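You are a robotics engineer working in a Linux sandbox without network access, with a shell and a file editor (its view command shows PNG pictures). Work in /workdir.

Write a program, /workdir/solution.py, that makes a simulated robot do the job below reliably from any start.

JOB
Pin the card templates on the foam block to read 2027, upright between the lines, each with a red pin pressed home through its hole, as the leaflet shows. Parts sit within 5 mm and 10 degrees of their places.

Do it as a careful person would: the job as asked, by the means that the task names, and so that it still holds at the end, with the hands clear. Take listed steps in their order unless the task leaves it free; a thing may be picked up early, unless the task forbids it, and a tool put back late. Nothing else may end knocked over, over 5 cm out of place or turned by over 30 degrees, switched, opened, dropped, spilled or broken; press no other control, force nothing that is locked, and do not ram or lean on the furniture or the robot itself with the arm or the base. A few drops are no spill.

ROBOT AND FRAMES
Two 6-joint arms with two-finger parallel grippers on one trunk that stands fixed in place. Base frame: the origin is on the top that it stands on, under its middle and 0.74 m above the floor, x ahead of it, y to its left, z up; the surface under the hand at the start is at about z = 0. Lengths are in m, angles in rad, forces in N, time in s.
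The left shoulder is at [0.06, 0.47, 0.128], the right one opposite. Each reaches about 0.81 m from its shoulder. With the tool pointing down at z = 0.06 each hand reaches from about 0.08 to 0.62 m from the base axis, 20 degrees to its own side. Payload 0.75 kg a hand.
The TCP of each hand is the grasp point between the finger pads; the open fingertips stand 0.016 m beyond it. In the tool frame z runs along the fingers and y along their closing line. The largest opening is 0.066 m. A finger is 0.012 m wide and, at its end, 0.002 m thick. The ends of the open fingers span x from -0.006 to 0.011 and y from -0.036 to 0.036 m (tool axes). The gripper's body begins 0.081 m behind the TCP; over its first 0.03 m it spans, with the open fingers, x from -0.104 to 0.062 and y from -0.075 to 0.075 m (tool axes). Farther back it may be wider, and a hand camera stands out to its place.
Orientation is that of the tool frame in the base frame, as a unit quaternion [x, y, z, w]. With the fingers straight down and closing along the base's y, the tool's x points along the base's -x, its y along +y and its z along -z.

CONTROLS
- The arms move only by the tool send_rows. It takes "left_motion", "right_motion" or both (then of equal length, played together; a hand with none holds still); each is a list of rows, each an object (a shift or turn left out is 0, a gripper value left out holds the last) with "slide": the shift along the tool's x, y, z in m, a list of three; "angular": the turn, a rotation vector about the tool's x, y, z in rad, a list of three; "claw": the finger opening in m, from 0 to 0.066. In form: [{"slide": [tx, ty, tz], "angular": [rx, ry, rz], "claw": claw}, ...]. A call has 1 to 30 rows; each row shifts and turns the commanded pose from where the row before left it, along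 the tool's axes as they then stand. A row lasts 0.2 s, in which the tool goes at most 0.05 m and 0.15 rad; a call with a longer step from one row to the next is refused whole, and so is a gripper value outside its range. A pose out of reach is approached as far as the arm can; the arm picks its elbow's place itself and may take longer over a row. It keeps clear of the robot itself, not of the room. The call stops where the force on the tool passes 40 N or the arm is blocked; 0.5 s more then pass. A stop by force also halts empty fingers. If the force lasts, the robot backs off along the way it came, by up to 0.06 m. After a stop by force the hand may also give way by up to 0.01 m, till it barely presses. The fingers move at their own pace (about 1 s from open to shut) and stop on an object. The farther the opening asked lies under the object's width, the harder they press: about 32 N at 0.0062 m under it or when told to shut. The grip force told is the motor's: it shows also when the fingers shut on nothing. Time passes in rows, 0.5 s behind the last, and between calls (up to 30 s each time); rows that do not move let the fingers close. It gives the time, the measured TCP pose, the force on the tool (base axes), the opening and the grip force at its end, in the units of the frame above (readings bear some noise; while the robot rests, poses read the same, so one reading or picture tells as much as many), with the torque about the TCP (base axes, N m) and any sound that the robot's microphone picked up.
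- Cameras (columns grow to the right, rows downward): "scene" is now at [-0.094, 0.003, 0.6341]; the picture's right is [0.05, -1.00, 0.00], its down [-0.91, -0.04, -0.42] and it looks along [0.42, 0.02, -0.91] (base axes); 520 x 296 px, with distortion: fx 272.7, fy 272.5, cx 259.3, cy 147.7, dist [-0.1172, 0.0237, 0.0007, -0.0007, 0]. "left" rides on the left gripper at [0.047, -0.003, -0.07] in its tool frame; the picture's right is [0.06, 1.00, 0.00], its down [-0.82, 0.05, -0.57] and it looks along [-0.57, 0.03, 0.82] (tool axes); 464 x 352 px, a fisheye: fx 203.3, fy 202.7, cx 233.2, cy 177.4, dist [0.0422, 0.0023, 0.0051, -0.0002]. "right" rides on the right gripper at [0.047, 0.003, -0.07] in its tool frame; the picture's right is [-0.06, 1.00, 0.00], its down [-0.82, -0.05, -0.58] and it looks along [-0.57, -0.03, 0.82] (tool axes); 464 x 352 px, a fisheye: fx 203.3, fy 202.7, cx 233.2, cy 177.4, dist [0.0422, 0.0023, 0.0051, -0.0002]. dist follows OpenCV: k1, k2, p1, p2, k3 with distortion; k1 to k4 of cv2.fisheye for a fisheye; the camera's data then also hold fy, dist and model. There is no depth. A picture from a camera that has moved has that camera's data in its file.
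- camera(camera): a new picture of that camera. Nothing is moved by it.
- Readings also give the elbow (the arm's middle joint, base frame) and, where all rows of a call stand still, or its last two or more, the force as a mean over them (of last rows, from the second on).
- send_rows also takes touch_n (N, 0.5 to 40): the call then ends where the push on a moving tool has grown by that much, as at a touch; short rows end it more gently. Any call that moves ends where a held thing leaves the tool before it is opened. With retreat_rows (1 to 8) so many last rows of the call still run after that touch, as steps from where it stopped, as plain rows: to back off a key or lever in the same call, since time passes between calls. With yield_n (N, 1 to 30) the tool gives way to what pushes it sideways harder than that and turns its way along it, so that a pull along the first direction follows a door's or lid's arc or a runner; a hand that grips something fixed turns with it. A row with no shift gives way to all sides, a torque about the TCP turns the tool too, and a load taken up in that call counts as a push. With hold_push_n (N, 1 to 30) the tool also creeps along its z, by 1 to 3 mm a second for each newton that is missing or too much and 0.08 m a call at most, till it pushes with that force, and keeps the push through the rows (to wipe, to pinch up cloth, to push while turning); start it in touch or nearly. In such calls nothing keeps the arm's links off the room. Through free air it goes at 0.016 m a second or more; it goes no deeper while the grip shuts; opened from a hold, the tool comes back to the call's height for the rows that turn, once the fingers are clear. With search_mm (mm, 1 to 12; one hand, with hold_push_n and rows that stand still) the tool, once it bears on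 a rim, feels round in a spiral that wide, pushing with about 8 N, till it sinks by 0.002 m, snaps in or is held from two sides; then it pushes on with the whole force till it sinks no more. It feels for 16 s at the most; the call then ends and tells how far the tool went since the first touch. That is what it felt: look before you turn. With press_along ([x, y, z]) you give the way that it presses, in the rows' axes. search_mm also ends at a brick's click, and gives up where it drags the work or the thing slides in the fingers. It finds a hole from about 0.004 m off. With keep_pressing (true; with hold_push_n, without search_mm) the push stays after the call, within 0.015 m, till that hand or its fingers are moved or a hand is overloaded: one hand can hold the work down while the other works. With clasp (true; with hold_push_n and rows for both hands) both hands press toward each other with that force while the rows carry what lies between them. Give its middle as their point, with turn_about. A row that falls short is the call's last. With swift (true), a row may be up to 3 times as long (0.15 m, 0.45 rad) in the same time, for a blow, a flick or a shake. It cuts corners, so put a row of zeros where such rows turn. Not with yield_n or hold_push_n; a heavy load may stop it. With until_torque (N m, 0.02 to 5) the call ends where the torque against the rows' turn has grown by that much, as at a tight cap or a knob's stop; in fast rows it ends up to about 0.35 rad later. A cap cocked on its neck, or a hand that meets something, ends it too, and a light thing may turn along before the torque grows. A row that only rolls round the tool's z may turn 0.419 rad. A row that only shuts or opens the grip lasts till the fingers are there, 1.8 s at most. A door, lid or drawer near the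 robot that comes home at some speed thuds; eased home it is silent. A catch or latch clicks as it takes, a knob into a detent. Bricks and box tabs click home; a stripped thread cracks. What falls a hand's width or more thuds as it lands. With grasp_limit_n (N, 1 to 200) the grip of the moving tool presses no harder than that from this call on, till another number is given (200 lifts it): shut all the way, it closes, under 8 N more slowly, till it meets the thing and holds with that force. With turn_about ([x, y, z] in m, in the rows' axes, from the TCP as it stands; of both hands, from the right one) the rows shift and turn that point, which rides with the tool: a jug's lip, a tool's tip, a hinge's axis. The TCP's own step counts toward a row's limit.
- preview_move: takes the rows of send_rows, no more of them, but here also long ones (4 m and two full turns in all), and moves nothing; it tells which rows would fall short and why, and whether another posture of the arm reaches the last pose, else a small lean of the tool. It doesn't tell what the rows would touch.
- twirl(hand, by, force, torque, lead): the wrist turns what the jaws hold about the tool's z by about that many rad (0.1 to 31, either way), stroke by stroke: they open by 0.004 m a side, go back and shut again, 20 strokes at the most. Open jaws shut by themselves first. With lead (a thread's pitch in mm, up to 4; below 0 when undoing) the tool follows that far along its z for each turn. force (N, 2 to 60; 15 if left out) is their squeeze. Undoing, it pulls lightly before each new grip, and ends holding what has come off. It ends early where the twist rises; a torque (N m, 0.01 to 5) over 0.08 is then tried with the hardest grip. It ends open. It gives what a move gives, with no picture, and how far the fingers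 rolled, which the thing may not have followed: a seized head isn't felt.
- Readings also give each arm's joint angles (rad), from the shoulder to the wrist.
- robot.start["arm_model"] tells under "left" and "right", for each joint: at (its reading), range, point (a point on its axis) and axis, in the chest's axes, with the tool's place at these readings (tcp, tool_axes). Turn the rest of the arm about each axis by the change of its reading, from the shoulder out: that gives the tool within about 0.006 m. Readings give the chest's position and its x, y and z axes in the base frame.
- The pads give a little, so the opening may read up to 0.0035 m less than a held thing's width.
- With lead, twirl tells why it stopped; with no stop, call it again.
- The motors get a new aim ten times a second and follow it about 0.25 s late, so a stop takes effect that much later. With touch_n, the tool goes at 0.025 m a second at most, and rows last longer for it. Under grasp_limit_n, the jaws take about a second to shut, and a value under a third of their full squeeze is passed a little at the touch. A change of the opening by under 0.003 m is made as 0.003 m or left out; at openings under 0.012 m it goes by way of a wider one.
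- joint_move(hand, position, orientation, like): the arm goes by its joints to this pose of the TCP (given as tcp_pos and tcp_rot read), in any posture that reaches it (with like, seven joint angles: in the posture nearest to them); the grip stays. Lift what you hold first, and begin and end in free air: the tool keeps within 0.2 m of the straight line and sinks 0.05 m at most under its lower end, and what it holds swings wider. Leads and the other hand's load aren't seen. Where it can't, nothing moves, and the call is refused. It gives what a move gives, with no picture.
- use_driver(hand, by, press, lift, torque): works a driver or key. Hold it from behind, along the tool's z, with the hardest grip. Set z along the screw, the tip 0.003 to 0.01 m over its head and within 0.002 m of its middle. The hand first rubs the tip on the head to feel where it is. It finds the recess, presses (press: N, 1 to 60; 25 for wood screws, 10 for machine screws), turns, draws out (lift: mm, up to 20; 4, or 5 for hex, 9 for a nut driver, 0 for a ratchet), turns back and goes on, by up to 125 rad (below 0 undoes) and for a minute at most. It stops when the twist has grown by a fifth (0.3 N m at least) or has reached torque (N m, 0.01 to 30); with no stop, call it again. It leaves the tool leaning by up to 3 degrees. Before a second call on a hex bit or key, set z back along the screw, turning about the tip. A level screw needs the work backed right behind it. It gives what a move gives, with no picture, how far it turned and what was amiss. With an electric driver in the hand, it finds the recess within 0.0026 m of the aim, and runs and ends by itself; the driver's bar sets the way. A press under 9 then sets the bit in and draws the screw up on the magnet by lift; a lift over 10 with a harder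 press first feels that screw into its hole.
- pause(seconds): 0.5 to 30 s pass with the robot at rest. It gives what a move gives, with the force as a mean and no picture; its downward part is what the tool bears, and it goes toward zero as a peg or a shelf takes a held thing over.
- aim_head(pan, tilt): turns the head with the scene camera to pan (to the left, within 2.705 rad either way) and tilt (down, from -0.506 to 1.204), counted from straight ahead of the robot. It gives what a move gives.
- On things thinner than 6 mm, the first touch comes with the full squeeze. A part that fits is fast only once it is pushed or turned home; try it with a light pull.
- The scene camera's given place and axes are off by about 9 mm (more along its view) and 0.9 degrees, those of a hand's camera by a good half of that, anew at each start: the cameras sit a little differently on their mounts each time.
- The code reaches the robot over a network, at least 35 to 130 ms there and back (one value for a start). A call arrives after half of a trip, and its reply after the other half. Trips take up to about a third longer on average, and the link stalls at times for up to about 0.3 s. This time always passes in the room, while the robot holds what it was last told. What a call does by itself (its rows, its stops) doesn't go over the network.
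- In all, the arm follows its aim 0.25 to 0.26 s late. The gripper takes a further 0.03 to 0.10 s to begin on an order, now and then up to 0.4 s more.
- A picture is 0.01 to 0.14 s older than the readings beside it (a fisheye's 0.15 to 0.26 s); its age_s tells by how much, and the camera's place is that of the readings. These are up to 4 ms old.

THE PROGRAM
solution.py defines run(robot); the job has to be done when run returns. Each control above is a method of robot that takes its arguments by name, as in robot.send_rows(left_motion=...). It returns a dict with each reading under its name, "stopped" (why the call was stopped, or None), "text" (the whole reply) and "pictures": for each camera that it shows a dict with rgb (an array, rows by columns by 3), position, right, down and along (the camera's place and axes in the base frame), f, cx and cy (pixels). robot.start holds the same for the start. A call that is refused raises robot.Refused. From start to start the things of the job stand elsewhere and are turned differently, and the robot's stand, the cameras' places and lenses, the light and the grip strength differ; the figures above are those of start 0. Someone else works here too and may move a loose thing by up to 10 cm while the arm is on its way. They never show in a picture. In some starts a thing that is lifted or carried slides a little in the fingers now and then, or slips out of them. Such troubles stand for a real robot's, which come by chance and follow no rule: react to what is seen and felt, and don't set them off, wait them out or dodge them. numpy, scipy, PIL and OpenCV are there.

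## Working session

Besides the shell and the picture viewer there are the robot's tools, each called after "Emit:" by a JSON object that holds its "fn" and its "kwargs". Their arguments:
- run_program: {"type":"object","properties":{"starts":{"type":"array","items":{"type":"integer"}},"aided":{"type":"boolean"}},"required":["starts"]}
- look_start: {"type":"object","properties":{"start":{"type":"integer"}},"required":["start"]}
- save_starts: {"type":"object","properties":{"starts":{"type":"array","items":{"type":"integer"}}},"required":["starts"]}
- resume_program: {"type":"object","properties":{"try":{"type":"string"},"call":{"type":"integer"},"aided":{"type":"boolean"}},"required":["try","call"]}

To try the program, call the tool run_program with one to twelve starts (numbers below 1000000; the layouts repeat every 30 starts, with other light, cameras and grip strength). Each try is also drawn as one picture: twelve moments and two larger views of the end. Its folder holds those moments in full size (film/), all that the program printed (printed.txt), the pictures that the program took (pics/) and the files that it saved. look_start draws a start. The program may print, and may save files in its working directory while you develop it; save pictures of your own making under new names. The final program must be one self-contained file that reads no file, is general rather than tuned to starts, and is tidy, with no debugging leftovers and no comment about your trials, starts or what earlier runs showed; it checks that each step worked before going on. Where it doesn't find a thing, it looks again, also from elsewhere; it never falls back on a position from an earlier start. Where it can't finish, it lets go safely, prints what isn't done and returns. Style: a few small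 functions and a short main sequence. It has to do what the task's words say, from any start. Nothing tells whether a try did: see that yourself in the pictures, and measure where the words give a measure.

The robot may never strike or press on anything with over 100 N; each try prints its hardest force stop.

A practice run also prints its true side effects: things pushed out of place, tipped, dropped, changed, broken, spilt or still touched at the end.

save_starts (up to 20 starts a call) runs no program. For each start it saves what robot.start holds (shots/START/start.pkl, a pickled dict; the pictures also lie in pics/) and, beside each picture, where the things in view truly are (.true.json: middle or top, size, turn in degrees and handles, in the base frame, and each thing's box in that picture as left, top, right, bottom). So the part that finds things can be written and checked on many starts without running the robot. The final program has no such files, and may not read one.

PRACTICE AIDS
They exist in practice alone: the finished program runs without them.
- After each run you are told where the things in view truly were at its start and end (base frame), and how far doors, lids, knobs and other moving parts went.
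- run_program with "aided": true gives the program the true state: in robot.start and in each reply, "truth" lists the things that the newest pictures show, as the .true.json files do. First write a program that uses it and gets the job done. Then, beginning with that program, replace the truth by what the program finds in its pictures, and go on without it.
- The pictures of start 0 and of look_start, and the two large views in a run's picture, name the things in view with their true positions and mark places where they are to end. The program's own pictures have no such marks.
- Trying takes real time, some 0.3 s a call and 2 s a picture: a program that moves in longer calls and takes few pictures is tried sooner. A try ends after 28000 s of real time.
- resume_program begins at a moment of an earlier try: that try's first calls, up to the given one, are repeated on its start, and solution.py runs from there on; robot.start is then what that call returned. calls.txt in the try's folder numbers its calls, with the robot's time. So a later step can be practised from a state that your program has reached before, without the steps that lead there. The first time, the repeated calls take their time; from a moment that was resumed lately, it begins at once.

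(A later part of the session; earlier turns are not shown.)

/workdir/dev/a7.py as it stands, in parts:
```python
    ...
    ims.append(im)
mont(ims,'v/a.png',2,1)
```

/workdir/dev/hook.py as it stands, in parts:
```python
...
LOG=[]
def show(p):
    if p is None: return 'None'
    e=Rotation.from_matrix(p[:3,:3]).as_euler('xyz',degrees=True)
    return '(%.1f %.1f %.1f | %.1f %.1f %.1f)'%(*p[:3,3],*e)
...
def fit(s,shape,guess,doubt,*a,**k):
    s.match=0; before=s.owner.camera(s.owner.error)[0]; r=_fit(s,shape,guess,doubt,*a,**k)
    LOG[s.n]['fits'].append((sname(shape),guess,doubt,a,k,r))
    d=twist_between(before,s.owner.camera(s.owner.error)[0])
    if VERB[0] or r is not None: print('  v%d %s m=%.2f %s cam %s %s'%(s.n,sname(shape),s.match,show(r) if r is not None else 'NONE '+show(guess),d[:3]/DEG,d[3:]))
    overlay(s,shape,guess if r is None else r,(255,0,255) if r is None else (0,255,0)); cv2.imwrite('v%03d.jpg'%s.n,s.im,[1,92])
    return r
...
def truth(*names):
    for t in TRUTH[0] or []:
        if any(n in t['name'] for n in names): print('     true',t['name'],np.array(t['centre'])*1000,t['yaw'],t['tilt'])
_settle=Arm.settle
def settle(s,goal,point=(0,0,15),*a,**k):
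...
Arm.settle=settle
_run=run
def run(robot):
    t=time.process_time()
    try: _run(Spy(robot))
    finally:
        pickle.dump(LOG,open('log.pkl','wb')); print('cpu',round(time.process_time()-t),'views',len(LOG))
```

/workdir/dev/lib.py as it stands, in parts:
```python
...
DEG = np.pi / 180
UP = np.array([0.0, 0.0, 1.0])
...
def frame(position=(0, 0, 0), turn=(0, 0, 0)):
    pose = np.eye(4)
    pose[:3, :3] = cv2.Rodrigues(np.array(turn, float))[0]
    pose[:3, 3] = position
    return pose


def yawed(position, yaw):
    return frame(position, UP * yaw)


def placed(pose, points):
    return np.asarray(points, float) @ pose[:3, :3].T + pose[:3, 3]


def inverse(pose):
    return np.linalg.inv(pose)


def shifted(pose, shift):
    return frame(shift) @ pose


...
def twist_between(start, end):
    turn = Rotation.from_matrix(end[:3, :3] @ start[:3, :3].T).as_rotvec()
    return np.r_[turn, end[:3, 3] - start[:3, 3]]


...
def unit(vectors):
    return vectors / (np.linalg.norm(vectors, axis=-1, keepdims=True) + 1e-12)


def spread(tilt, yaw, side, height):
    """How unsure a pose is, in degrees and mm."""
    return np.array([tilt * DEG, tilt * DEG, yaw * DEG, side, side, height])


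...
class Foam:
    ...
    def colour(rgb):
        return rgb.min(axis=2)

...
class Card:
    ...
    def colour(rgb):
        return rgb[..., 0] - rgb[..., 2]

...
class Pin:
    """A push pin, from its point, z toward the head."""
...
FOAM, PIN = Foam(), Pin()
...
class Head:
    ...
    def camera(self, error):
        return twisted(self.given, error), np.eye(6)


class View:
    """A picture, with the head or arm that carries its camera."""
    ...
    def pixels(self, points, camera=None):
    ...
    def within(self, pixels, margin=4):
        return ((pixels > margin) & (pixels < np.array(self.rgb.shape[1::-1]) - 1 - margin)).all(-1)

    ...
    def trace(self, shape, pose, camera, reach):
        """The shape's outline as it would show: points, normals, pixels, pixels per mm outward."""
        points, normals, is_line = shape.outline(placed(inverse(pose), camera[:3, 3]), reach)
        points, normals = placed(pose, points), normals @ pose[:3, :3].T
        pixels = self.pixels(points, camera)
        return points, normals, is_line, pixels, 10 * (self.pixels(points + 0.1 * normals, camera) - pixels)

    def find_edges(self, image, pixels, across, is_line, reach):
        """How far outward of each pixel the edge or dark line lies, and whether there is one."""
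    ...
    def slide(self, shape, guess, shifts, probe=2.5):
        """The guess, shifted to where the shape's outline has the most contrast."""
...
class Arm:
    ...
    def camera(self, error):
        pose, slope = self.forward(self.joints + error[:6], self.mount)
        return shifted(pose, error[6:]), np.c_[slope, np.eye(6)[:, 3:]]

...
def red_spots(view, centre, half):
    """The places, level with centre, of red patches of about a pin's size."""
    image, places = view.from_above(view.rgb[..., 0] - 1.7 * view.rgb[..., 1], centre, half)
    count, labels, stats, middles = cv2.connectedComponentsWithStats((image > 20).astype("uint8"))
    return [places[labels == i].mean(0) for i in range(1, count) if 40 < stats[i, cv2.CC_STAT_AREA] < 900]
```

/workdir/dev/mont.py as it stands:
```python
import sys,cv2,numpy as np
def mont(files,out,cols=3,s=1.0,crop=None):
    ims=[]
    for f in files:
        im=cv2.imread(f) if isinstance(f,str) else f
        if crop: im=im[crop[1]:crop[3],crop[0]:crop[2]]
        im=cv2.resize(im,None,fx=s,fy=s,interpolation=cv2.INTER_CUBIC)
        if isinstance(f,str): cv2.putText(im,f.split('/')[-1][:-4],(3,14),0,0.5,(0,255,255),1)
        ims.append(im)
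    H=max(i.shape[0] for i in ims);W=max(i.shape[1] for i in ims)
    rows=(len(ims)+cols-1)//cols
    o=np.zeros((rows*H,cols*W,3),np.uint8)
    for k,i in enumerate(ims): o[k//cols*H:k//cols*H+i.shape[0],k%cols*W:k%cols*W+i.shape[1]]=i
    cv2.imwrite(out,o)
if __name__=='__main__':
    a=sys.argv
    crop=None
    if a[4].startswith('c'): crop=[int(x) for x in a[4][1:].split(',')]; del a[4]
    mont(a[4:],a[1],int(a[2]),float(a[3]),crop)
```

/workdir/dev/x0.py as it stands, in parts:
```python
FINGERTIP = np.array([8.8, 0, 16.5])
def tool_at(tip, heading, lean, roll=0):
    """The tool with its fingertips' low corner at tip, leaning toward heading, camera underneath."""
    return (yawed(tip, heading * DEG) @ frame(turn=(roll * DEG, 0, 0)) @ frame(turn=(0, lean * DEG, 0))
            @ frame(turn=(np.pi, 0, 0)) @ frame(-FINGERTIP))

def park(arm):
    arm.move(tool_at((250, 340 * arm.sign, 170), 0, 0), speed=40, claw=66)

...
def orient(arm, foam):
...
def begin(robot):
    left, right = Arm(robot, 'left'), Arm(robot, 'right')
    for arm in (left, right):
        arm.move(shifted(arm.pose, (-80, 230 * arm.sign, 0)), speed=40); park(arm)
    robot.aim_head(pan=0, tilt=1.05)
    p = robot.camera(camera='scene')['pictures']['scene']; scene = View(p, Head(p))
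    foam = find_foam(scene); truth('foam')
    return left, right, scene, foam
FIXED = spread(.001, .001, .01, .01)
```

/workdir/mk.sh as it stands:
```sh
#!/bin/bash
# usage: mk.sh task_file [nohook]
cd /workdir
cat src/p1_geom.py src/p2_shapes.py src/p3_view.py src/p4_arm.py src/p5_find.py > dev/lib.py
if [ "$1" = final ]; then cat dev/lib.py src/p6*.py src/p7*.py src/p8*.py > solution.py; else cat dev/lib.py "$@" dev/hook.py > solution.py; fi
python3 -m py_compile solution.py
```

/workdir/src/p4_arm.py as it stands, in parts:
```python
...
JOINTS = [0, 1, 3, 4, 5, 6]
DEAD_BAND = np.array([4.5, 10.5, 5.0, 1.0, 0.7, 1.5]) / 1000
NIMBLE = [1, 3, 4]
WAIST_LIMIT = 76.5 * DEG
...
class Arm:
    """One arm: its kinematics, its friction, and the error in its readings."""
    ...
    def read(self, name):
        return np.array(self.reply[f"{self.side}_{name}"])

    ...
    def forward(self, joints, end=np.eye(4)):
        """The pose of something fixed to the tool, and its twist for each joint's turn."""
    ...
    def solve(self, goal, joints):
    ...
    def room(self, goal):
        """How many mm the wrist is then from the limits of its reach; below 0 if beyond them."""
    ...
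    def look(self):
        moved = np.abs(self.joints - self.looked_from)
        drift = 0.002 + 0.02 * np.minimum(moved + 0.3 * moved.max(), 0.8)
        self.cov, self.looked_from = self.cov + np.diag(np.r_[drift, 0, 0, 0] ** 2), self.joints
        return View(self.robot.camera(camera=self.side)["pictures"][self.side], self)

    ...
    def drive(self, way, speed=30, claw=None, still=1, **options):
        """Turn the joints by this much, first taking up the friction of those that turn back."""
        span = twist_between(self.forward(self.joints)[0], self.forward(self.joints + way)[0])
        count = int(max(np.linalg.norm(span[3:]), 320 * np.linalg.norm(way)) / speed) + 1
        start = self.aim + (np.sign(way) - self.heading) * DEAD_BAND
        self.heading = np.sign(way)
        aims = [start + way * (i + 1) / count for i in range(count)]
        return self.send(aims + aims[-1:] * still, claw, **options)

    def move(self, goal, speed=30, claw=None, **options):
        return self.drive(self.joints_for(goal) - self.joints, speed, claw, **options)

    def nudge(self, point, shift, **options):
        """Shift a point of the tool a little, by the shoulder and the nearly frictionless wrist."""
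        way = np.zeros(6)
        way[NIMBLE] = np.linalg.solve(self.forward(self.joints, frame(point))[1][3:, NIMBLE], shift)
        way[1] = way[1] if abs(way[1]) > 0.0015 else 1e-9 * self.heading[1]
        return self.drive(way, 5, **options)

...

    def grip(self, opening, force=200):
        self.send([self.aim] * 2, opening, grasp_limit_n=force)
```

```bash
cd /workdir; python3 - <<'E'
s=open('src/p4_arm.py').read()
s=s.replace("DEAD_BAND = np.array([4.5, 10.5, 5.0, 1.0, 0.7, 1.5]) / 1000\nNIMBLE = [1, 3, 4]","DEAD_BAND = np.array([4.5, 10, 4.5, 0, 0, 0]) / 1000")
s=s.replace('''        start = self.aim + (np.sign(way) - self.heading) * DEAD_BAND
        self.heading = np.sign(way)
''','''        heading = np.where(np.abs(way) > 0.002, np.sign(way), self.heading)
        start, self.heading = self.aim + (heading - self.heading) * DEAD_BAND, heading
''')
old=s[s.index("    def nudge("):s.index("    def grip(")]
s=s.replace(old,'''    def slide(self, shift, speed=3, **options):
        goal = shifted(self.forward(self.joints)[0], shift)
        return self.drive(self.solve(goal, self.joints) - self.joints, speed, **options)

    def slope(self):
        """The way up from the tool along which no big joint has to turn back on coming down."""
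        outward = unit((placed(self.pose, [0, 0, -200]) - self.pivots[1]) * [1, 1, 0])
        return UP + 0.15 * (outward + np.cross(UP, outward))

    def descend(self, point, target, heights):
        """Bring a point of the tool down toward the target by stages, correcting at each."""
        for height in heights:
            miss = target + height * self.slope() - placed(self.pose, point)
            self.slide(miss)

''')
open('src/p4_arm.py','w').write(s)
s=open('dev/hook.py').read()
old=s[s.index("_settle=Arm.settle"):s.index("_run=run")]
s=s.replace(old,'''SENDS=[]
_send=Arm.send
def send(s,aims,*a,**k):
    r=_send(s,aims,*a,**k); SENDS.append(dict(side=s.side,n=s.robot.n,aim=aims[-1],joints=s.joints,read=s.read('joint angles')[JOINTS],F=s.read('ft_force'),M=s.read('moment'),pose=s.pose,stopped=r,opening=s.opening)); return r
Arm.send=send
''').replace("pickle.dump(LOG,open('log.pkl','wb'));","pickle.dump(LOG,open('log.pkl','wb')); pickle.dump(SENDS,open('sends.pkl','wb'));")
open('dev/hook.py','w').write(s)
E
cat > dev/x3.py <<'E'
def run(robot):
    left, right, scene, foam = begin(robot); arm = right
    c = placed(foam, [50, -200, 0]); c[2] = 38
    spots = sorted(red_spots(scene, c, (130, 130)), key=lambda p: p[1])
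    orient(arm, foam)
    for k, (hb, off, lean) in enumerate([(20, 0, 30), (15, 0, 30), (23, 1.5, 25), (20, 3, 15)]):
        pin = frame((*spots[k][:2], 13.5))
        grip = yawed((0,0,0), -30 * DEG) @ tool_at((0 if lean > 20 else 3, 0, hb), 0, lean)
        print('PIN', k, 'room', arm.room(pin @ grip))
        arm.move(shifted(pin @ grip, UP * 80), speed=40, claw=24)
        for h, doubt in ((45, spread(1, .01, 3, .5)), (22, spread(1, .01, 1, .5))):
            arm.move(shifted(pin @ grip, arm.slope() * h), speed=10, still=2)
            pin = arm.look().fit(PIN, pin, doubt, (5, 4, 2.5, 1.5, 1.5)); pin = frame(pin[:3, 3])
        arm.descend(FINGERTIP, placed(pin @ grip, FINGERTIP), (12, 5, 0))
        pin = arm.look().fit(PIN, pin, spread(1, .01, 1, .5), (3, 2.5, 1.5, 1.5))
        print(' miss', twist_between(pin @ grip, arm.pose)[3:])
        held = inverse(arm.pose) @ pin
        def check(tag):
            nonlocal held
            view = arm.look()
            if tag != 'lift': view.fit(FOAM, foam, FIXED, (10, 6, 4, 2.5, 2, 1.5), 0.2)
            seen = view.fit(PIN, arm.pose @ held, spread(4, .01, 2, 2), held=True)
            if seen is not None:
                new = inverse(arm.pose) @ seen; print(' ', tag, 'inhand', show(inverse(held) @ new), 'open', arm.opening, arm.read('grasp_force')); held = new
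            return seen
        arm.grip(0, 200); check('lift')
        arm.slide(UP * 25, 3); print(' F', arm.read('ft_force')); check('lift')
        arm.slide(UP * 40, 20)
        hole = placed(foam, FOAM.HOLES[k]) + [off, 0, 0]
        goal = yawed(hole, -35 * DEG) @ tool_at((0 if lean > 20 else 3, 0, hb), 0, lean); print(' room', arm.room(goal))
        arm.move(shifted(goal, arm.slope() * 35), speed=30, still=2); check('far')
        for h in (18, 8, 4):
            arm.descend(held[:3, 3], hole, (h,)); check('near')
        arm.descend(held[:3, 3], hole, (2, 0, -2))
        for i in range(14):
            p = arm.forward(arm.aim)[0]; a = [arm.solve(shifted(p, -UP * (j + 1) * 1.5), arm.aim) for j in range(3)]
            stop = arm.send(a + a[-1:])
            print('  push', i, placed(arm.pose, held[:3, 3]) - hole, arm.read('ft_force'), stop)
            if i in (3, 7): check('push')
            if stop or arm.read('ft_force')[2] > 24: break
        check('pushed'); truth('pin')
        arm.send([arm.joints] * 3); arm.heading = np.zeros(6); print('  relax', placed(arm.pose, held[:3, 3]) - hole, arm.read('ft_force'))
        arm.grip(22); arm.slide(UP * 30, 6)
        view = arm.look(); view.fit(FOAM, foam, FIXED, (6, 4, 2.5, 2, 1.5), 0.2)
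        seen = view.fit(PIN, frame(hole - UP * 12), spread(3, .01, 2, 4)); truth('pin')
        arm.slide(UP * 20, 10)
    park(arm)
E
./mk.sh dev/x0.py dev/x3.py
```

```text
(no output)
```

Emit:
{"fn": "run_program", "kwargs": {"starts": [1], "aided": true}}

```text
start 1: the program ran to its end; ended at 233 s after 177 calls; force stops 0; side effects: none; picture: runs/018_start1/film.png
truly, at the start (base frame, m): punched card two middle [0.245, 0.182, 0.019], turned -90.0 degrees; punched card nought middle [0.141, 0.182, 0.019], turned -90.0 degrees; punched card two middle [0.141, 0.258, 0.019], turned -90.0 degrees; punched card seven middle [0.245, 0.258, 0.019], turned -90.0 degrees; red push pin middle [0.153, -0.186, 0.029], turned -90.0 degrees; red push pin middle [0.153, -0.214, 0.029], turned -90.0 degrees; red push pin middle [0.153, -0.242, 0.029], turned -90.0 degrees; red push pin middle [0.153, -0.27, 0.029], turned -90.0 degrees; template leaflet middle [0.465, 0.002, 0.133], turned -93.0 degrees; template work board middle [0.193, 0.0, 0.014], turned -90.0 degrees; ruled foam block middle [0.131, 0.0, 0.032], turned -90.0 degrees
truly, at the end (base frame, m): punched card two middle [0.245, 0.182, 0.019], turned -90.0 degrees; punched card nought middle [0.141, 0.182, 0.019], turned -90.0 degrees; punched card two middle [0.141, 0.258, 0.019], turned -90.0 degrees; punched card seven middle [0.245, 0.258, 0.019], turned -90.0 degrees; red push pin middle [0.132, -0.099, 0.054], turned -93.0 degrees; red push pin middle [0.126, -0.031, 0.054], turned -79.0 degrees; red push pin middle [0.161, 0.036, 0.054], turned -103.0 degrees; red push pin middle [0.126, 0.095, 0.054], turned -93.0 degrees; ruled foam block middle [0.132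, 0.001, 0.032], turned -90.0 degrees; template work board middle [0.193, 0.0, 0.014], turned -90.0 degrees; template leaflet middle [0.465, 0.002, 0.133], turned -93.0 degrees
=0.62 (150.8 -191.4 42.4 | 8.8 9.9 0.8) cam [0. 0. 0.] [0. 0. 0.]
  lift inhand (0.5 0.3 3.7 | 4.0 3.2 0.3) open 11.2 32.6
 room 39.30621963066342
  v48 Foam m=0.44 (128.4 -3.9 53.0 | 0.0 0.0 0.1) cam [ 0.2  0.6 -0.9] [ 0.8 -1.8  0.4]
  v48 Pin m=0.58 (129.7 -97.5 92.8 | 8.3 12.4 -5.3) cam [0. 0. 0.] [0. 0. 0.]
  far inhand (-0.2 -0.1 0.4 | -0.3 1.6 -0.3) open 11.2 33.3
  v49 Foam m=0.41 (128.4 -3.9 53.0 | 0.0 0.0 0.1) cam [-0.   0.1  0.1] [-0.   0.6 -0.3]
  v49 Pin m=0.56 (129.2 -98.7 73.3 | 9.1 11.7 -5.4) cam [0. 0. 0.] [0. 0. 0.]
  near inhand (0.2 0.2 -0.0 | 0.8 -0.8 0.3) open 11.2 33.1
  v50 Foam m=0.37 (128.4 -3.9 53.0 | 0.0 0.0 0.1) cam [-0.   0.2  0.1] [-0.   0.3 -0.5]
  v50 Pin m=0.57 (129.4 -102.7 60.6 | 7.9 15.3 -5.4) cam [0. 0. 0.] [0. 0. 0.]
  near inhand (-0.6 -0.3 0.7 | -1.0 3.4 -0.8) open 11.2 32.8
  v51 Foam m=0.36 (128.4 -3.9 53.0 | 0.0 0.0 0.1) cam [-0.1  0.3 -0.1] [ 0.  -0.1 -0.4]
  v51 Pin m=0.57 (130.0 -102.5 58.3 | 8.2 16.1 -5.3) cam [0. 0. 0.] [0. 0. 0.]
  near inhand (0.1 -0.0 0.5 | 0.3 0.4 0.0) open 11.2 33.0
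  #163 None | heard: snap
  push 0 [-2.1  0.3 -6.8] [-2.9 -0.5  7.8] None
  push 1 [-2.2  0.2 -8.4] [-3.  -2.3 16.1] None
  push 2 [-2.6  0.6 -9.2] [-4.3 -6.2 21.5] None
  push 3 [ -3.    0.8 -10.9] [-4.6 -5.9 21.9] None
  v52 Foam m=0.33 (128.4 -3.9 53.0 | 0.0 0.0 0.1) cam [-0.   0.   0.2] [-0.6  0.3  0.4]
  v52 Pin m=0.60 (128.1 -103.1 47.4 | 11.1 20.7 -4.1) cam [0. 0. 0.] [0. 0. 0.]
  push inhand (-1.1 0.2 4.7 | 1.6 4.1 -0.1) open 11.2 32.9
  push 4 [ -3.6   0.1 -10.1] [-5.7 -9.  22.1] None
  push 5 [ -3.8  -0.2 -15.5] [-5.6 -8.7 21.9] None
  push 6 [ -3.6  -0.2 -17.2] [ -5.  -12.   27.9] None
  v53 Foam m=0.30 (128.4 -3.9 53.0 | 0.0 0.0 0.1) cam [ 0.5 -0.1  0. ] [-0.4 -0.   6.4]
  v53 Pin m=0.69 (128.9 -103.7 50.5 | 15.8 26.0 -2.0) cam [0. 0. 0.] [0. 0. 0.]
  pushed inhand (-1.6 1.0 8.1 | 3.8 5.5 0.5) open 11.2 33.1
     true red push pin [132. -98.  46.] -93.0 1
     true red push pin [126. -31.  51.] -79.0 1
     true red push pin [161.  35.  52.] -104.0 1
     true red push pin [126.  95.  52.] -93.0 1
  relax [-2.7 -0.2  4.1] [-2.3 -9.9 15.7]
  v54 Foam m=0.39 (128.4 -3.9 53.0 | 0.0 0.0 0.1) cam [-0.6  0.1 -0.1] [ 0.9  0.  -7.1]
  v54 Pin m=0.70 (127.3 -102.6 38.6 | 3.4 4.9 0.1) cam [-0. -0.  0.] [-0.   0.   0.1]
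     true red push pin [132. -99.  54.] -93.0 0
     true red push pin [126. -31.  54.] -79.0 0
     true red push pin [161.  36.  54.] -103.0 0
     true red push pin [126.  95.  54.] -93.0 0
cpu 3 views 55
```

```bash
cd /workdir; grep -v "Foam m\|true red push pin \[153. -..\(4\|6\|2\)" $(ls -d runs/* | tail -1)/printed.txt | sed 's/ cam \[0. 0. 0.\] \[0. 0. 0.\]//' | cut -c1-150 | head -84
```

```text
     true ruled foam block [131.   0.  32.] -90.0 0
  v3 Fingers m=0.94 (180.9 -93.4 146.9 | 179.1 9.3 0.8)
mount [-8.2 -0.7 11.9] [ 0.  -0.1  0.1]
err [ 0.5 -0.2  0.2 -1.5 -1.3  0. ] [-5.7 -3.6 -0.5]
PIN 0 room 129.35370163654713
  v4 Pin m=0.76 (151.1 -274.3 13.6 | 1.4 1.8 0.0) cam [-0.7 -0.9  0.8] [-1.9  1.  -2.5]
  v5 Pin m=0.60 (151.1 -274.2 13.4 | 1.4 1.2 0.0) cam [-0.3 -0.7  0.4] [0.3 0.3 2. ]
  v6 Pin m=0.48 (150.7 -273.6 13.1 | 0.7 0.1 0.0) cam [ 0.1 -0.1 -0.4] [ 1.6 -0.9  2.1]
 miss [2.7 0.2 3.1]
  v7 Pin m=0.45 (149.2 -273.7 11.9 | -2.7 0.7 -0.3)
  lift inhand (-0.2 0.3 -0.4 | -3.5 0.3 -0.0) open 11.2 32.5
 F [-0.2  0.4 -4.3]
  v8 Pin m=0.43 (149.4 -273.7 37.1 | 1.0 1.6 -0.1)
  lift inhand (0.1 1.2 0.3 | 3.7 1.3 0.1) open 11.2 33.4
 room 37.40420351184413
  v9 Pin m=0.51 (117.8 94.7 71.2 | 5.7 10.4 -4.1)
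  far inhand (-1.0 1.5 1.6 | 6.6 6.6 0.9) open 11.2 33.5
  v10 Pin m=0.53 (122.4 94.0 74.7 | 8.3 18.0 -3.7)
  near inhand (-0.1 -0.8 3.5 | 2.5 7.3 -0.1) open 11.2 32.8
  v11 Pin m=0.51 (123.5 93.6 66.0 | 11.9 22.6 -2.8)
  near inhand (-0.1 0.1 3.0 | 2.9 4.8 0.3) open 11.2 32.9
  v12 Pin m=0.49 (123.3 91.1 60.8 | 13.7 24.5 -2.1)
  near inhand (-0.1 0.0 1.6 | 1.2 2.1 0.1) open 11.2 32.8
  push 0 [-0.8  0.9 -1. ] [ 0.9  2.5 10.7] None
  #35 None | heard: snap
  push 1 [-0.7  1.3 -4.7] [-0.4  1.5  7.9] None
  push 2 [-0.8  1.4 -7.2] [ 1.1  2.4 11.4] None
  push 3 [-0.9  1.4 -7.3] [-0.2 -2.3 14.1] None
  v13 Pin m=0.51 (120.6 92.1 46.8 | 15.5 27.3 -1.0)
  push inhand (-0.8 0.2 0.6 | 0.3 2.1 -0.4) open 11.2 32.8
  push 4 [-2.4  2.1 -6.8] [ 1.2 -2.3 18. ] None
  push 5 [-2.8  2.5 -7.1] [ 0.8 -3.3 20.2] None
  push 6 [-3.1  2.9 -8.3] [ 0.8 -5.4 22.5] None
  push 7 [ -3.4   3.3 -11. ] [ 0.1 -8.3 22.8] None
  v14 Pin m=0.45 (119.2 93.7 46.2 | 19.3 27.7 0.9)
  push inhand (-0.9 1.0 3.9 | 2.0 0.1 1.1) open 11.2 33.2
  push 8 [-3.5  3.1 -9.9] [-0.9 -9.7 24.2] None
  v15 Pin m=0.39 (118.7 94.3 47.7 | 23.9 30.6 3.3)
  pushed inhand (-0.6 0.7 4.3 | 3.4 3.3 0.8) open 11.2 32.5
     true red push pin [ 153. -186.   29.] -90.0 0
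     true red push pin [ 153. -214.   29.] -90.0 0
     true red push pin [ 153. -242.   29.] -90.0 0
     true red push pin [125.  96.  52.] -93.0 2
  relax [-3.4  3.5 -3.9] [-0.5 -3.1  7. ]
  v16 Pin m=0.64 (119.8 93.1 37.1 | 3.1 3.9 0.1) cam [-0.  -0.1  0. ] [-0.  -0.1  0.1]
     true red push pin [ 153. -186.   29.] -90.0 0
     true red push pin [ 153. -214.   29.] -90.0 0
     true red push pin [ 153. -242.   29.] -90.0 0
     true red push pin [126.  95.  54.] -93.0 0
PIN 1 room 141.98660405714884
  v17 Pin m=0.72 (151.0 -246.7 13.6 | 0.9 1.8 0.0) cam [-0.3 -0.5  0.7] [-0.7  1.4 -4.7]
  v18 Pin m=0.65 (151.1 -246.5 13.2 | 1.7 1.6 0.0) cam [ 0.2 -0.6  0. ] [ 0.9 -0.2  4.1]
  v19 Pin m=0.46 (150.5 -246.0 12.9 | 0.6 0.3 0.0) cam [ 0.2 -0.3 -0.5] [ 1.7 -0.8  2.3]
 miss [ 2.1 -0.8  2.5]
  v20 Pin m=0.49 (149.5 -247.0 12.2 | -4.1 -0.9 -0.2)
  lift inhand (-0.8 -0.6 -0.3 | -4.8 -1.3 0.0) open 11.2 32.8
 F [ 0.4 -0.6 -2.8]
  v21 Pin m=0.47 (149.5 -247.1 38.0 | -3.0 -1.0 -0.3)
  lift inhand (0.0 0.2 -0.1 | 0.7 0.2 0.0) open 11.2 32.8
 room 77.6180317953731
  v22 Pin m=0.44 (144.4 32.0 74.4 | -5.2 1.2 -4.3)
  far inhand (-0.4 0.4 -0.2 | 0.4 0.3 0.0) open 11.2 33.0
  v23 Pin m=0.46 (149.1 32.3 72.3 | -5.2 1.7 -4.8)
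  near inhand (-0.3 0.1 -0.0 | 0.2 0.6 0.1) open 11.2 33.4
  v24 Pin m=0.46 (150.5 29.8 62.8 | -5.4 1.1 -4.9)
  near inhand (0.2 -0.1 -0.1 | -0.5 -0.6 -0.1) open 11.2 32.7
  v25 Pin m=0.46 (150.0 28.9 56.8 | -5.6 1.0 -4.9)
  near inhand (-0.1 0.0 -0.1 | -0.1 -0.1 -0.0) open 11.2 32.6
  push 0 [ 0.9  0.2 -3. ] [-1.2 -3.1  2.3] None
  push 1 [ 1.7  2.9 -3.1] [ 0.4 -0.3  5.6] None
  push 2 [ 1.9  4.3 -4.7] [1.  1.7 6.6] None
  push 3 [ 2.2  4.9 -7.5] [ 0.5 -1.2 10.2] None
  v26 Pin m=0.45 (151.6 32.9 45.8 | -3.6 2.1 -4.6)
  push inhand (-0.1 0.1 0.1 | 0.6 0.9 0.1) open 11.2 33.0
  push 4 [  1.5   5.  -11.6] [ 0.  -0.3  9.1] None
  push 5 [  1.7   4.7 -15.5] [-0.2 -1.8  9.3] None
  push 6 [  2.    4.6 -17.8] [-0.5 -2.2 14.6] None
  push 7 [  2.1   4.9 -17.9] [ 0.8 -5.1 18.3] None
  v27 Pin m=0.46 (150.8 31.9 34.1 | -4.6 2.6 -4.6)
  push inhand (-0.6 -0.3 -0.1 | -1.3 0.1 -0.1) open 11.2 32.7
  push 8 [  0.2   4.5 -19.4] [-0.1 -8.3 21.1] None
  push 9 [  0.3   4.6 -23.2] [-0.1 -9.2 21.4] None
  push 10 [  0.4   4.6 -27.4] [ -0.6 -10.   23.1] None
  push 11 [  0.5   4.8 -27.9] [ -0.9 -12.   25.8] None
```

```bash
cd /workdir; R=runs/018_start1; python3 dev/mont.py v/a.png 4 1.9 c330,200,580,420 $R/v00{4,5,6,8}.jpg $R/v0{10,12,15,16,21,25,27,50}.jpg
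```

```text
(no output)
```

View /workdir/v/a.png

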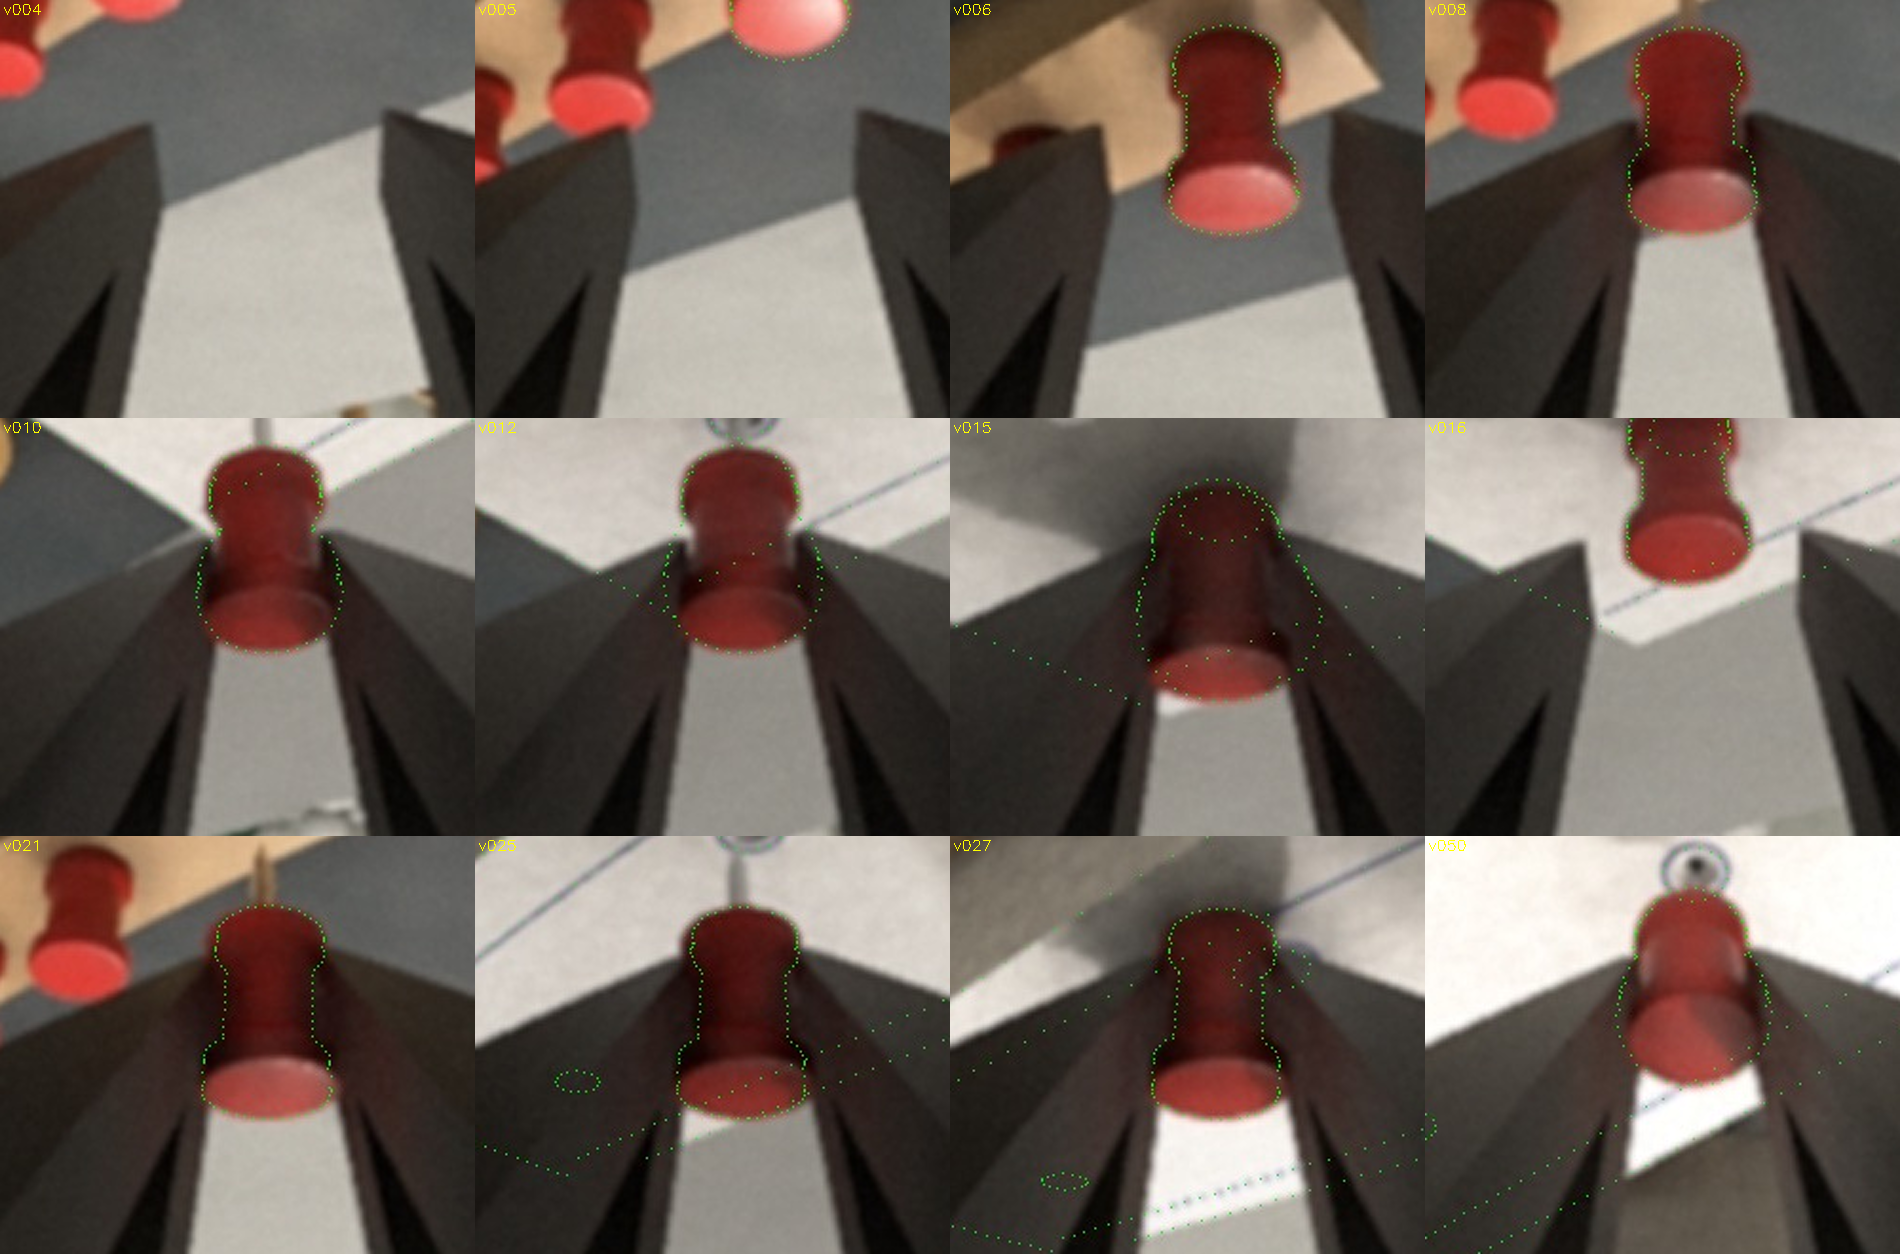

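```bash
cd /workdir; cat > dev/replay.py <<'E'
import sys,pickle,glob,copy; sys.path.insert(0,'/workdir/dev')
from lib import *
from mont import mont
np.set_printoptions(precision=2,suppress=True,linewidth=200)
FIXED=spread(.001,.001,.01,.01)
def load(run): return pickle.load(open(glob.glob('/workdir/runs/%03d_*'%run)[0]+'/log.pkl','rb'))
def view(L,i):
    st=L[i]['state']; o=object.__new__(Head if 'given' in st else Arm); o.__dict__.update(copy.deepcopy(st)); o.reply=L[i]['reply']
    return View(L[i]['pic'],o)
def show(p):
    if p is None: return 'None'
    return '(%.1f %.1f %.1f | %.1f %.1f %.1f)'%(*p[:3,3],*Rotation.from_matrix(p[:3,:3]).as_euler('xyz',degrees=True))
def crop(v,items,half=36,s=6,centre=None):
    cam=v.owner.camera(v.owner.error)[0]; px=[v.trace(sh,p,cam,1.5)[3] for sh,p in items]
    c=np.round(px[0].mean(0) if centre is None else centre).astype(int)-half
    im=cv2.warpAffine(v.lens['rgb'][...,::-1].copy(),np.array([[s,0,-c[0]*s],[0,s,-c[1]*s]],float),(2*half*s,)*2,flags=cv2.INTER_CUBIC)
    for q,col in zip(px,[(0,255,0),(255,255,0),(255,0,255)]):
        for u in np.round((q-c)*s).astype(int): cv2.circle(im,tuple(u.tolist()),1 if s>3 else 0,col,-1)
    return im
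E
cat > dev/a8.py <<'E'
from replay import *
from scipy.optimize import least_squares
L=load(18); foam=L[0]['fits'][0][5]
idx=[i for i,l in enumerate(L) if len(l['fits'])==2 and l['fits'][1][0]=='Pin' and not l['fits'][1][4].get('held')]; print(idx)
obs=[]
for k,i in enumerate(idx):
    v=view(L,i); v.fit(FOAM,foam,FIXED,(6,4,2.5,2,1.5),0.2)
    for j in range(k+1):
        P=frame(placed(foam,FOAM.HOLES[j]+([7.5,3.5,0] if j==1 else 0))-UP*15)
        if v.within(v.pixels(placed(P,[0,0,25])),15): obs.append([v,P,j])
x=np.array([15,6.3,17,19,5.1,28.6,6.5,32.])
def setp(x): Pin.PROFILE=np.array([[x[0],x[1]],[x[2],x[1]],[x[3],x[4]],[x[5]-.1,x[4]],[x[5],x[6]],[x[7],x[6]]])
for reach in (4,3,2,1.5,1.5):
    setp(x); A=[];b=[]
    for n,(v,P,j) in enumerate(obs):
        cam=v.owner.camera(v.owner.error)[0]; pts,nr,ln,px,ac=v.trace(PIN,P,cam,reach)
        off,ok=v.find_edges(PIN.colour(v.rgb),px,ac,ln,reach); sc=np.linalg.norm(ac,axis=1)
        q=placed(inverse(P),pts); rad=(unit(q*[1,1,0])*nr).sum(1); J=np.zeros((len(q),8+8))
        h=q[:,2]; J[:,1]=rad*(h<x[2]+.01); J[:,4]=rad*(h>x[2]+.01)*(h<x[5]-.01); J[:,6]=rad*(h>x[5]-.01)
        for c in (0,2,5,7): J[:,c]=nr[:,2]*(np.abs(h-x[c])<.01)
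        J[:,8+2*j:10+2*j]=nr[:,:2]
        A.append((J*sc[:,None])[ok]); b.append(off[ok])
    A=np.vstack(A); b=np.concatenate(b); d=np.zeros(16)
    for _ in range(5):
        w=1/(1+((b-A@d)/(0.3*reach))**2); d=np.linalg.solve(A.T@(A*w[:,None])+np.eye(16)*1,A.T@(w*b))
    x=x+d[:8]
    for o in obs: o[1]=shifted(o[1],np.r_[d[8+2*o[2]:10+2*o[2]],0])
    print(x,np.median(np.abs(b-A@d)))
setp(x)
for v,P,j in obs: print(j,placed(inverse(foam),P[:3,3])-FOAM.HOLES[j])
mont([crop(v,[(PIN,P)],32,7) for v,P,j in obs[:8]],'v/a.png',4,1)
E
./mk.sh /dev/null; cd dev; sed -i "s#'v/a.png'#'/workdir/v/a.png'#" a8.py; python3 a8.py; grep -n "heard" ../runs/018*/printed.txt
```

```text
[16, 29, 42, 54]
[15.1   6.28 17.7  19.    5.01 29.06  6.46 31.43] 0.3703939760109372
[15.01  6.24 17.86 19.    4.96 29.14  6.52 31.38] 0.3480943261115663
[15.05  6.22 17.99 19.    4.93 29.26  6.52 31.48] 0.3271323797122305
[15.1   6.21 18.07 19.    4.9  29.4   6.51 31.57] 0.3158654340737965
[15.12  6.21 18.12 19.    4.9  29.47  6.51 31.6 ] 0.3053717514248211
0 [  0.4    0.24 -15.  ]
0 [  0.4    0.24 -15.  ]
1 [  7.73   1.9  -15.  ]
0 [  0.4    0.24 -15.  ]
1 [  7.73   1.9  -15.  ]
2 [  0.34  -0.12 -15.  ]
0 [  0.4    0.24 -15.  ]
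1 [  7.73   1.9  -15.  ]
2 [  0.34  -0.12 -15.  ]
3 [  0.58  -0.49 -15.  ]
31:  #35 None | heard: snap
141:  #124 None | heard: snap
191:  #163 None | heard: snap
```

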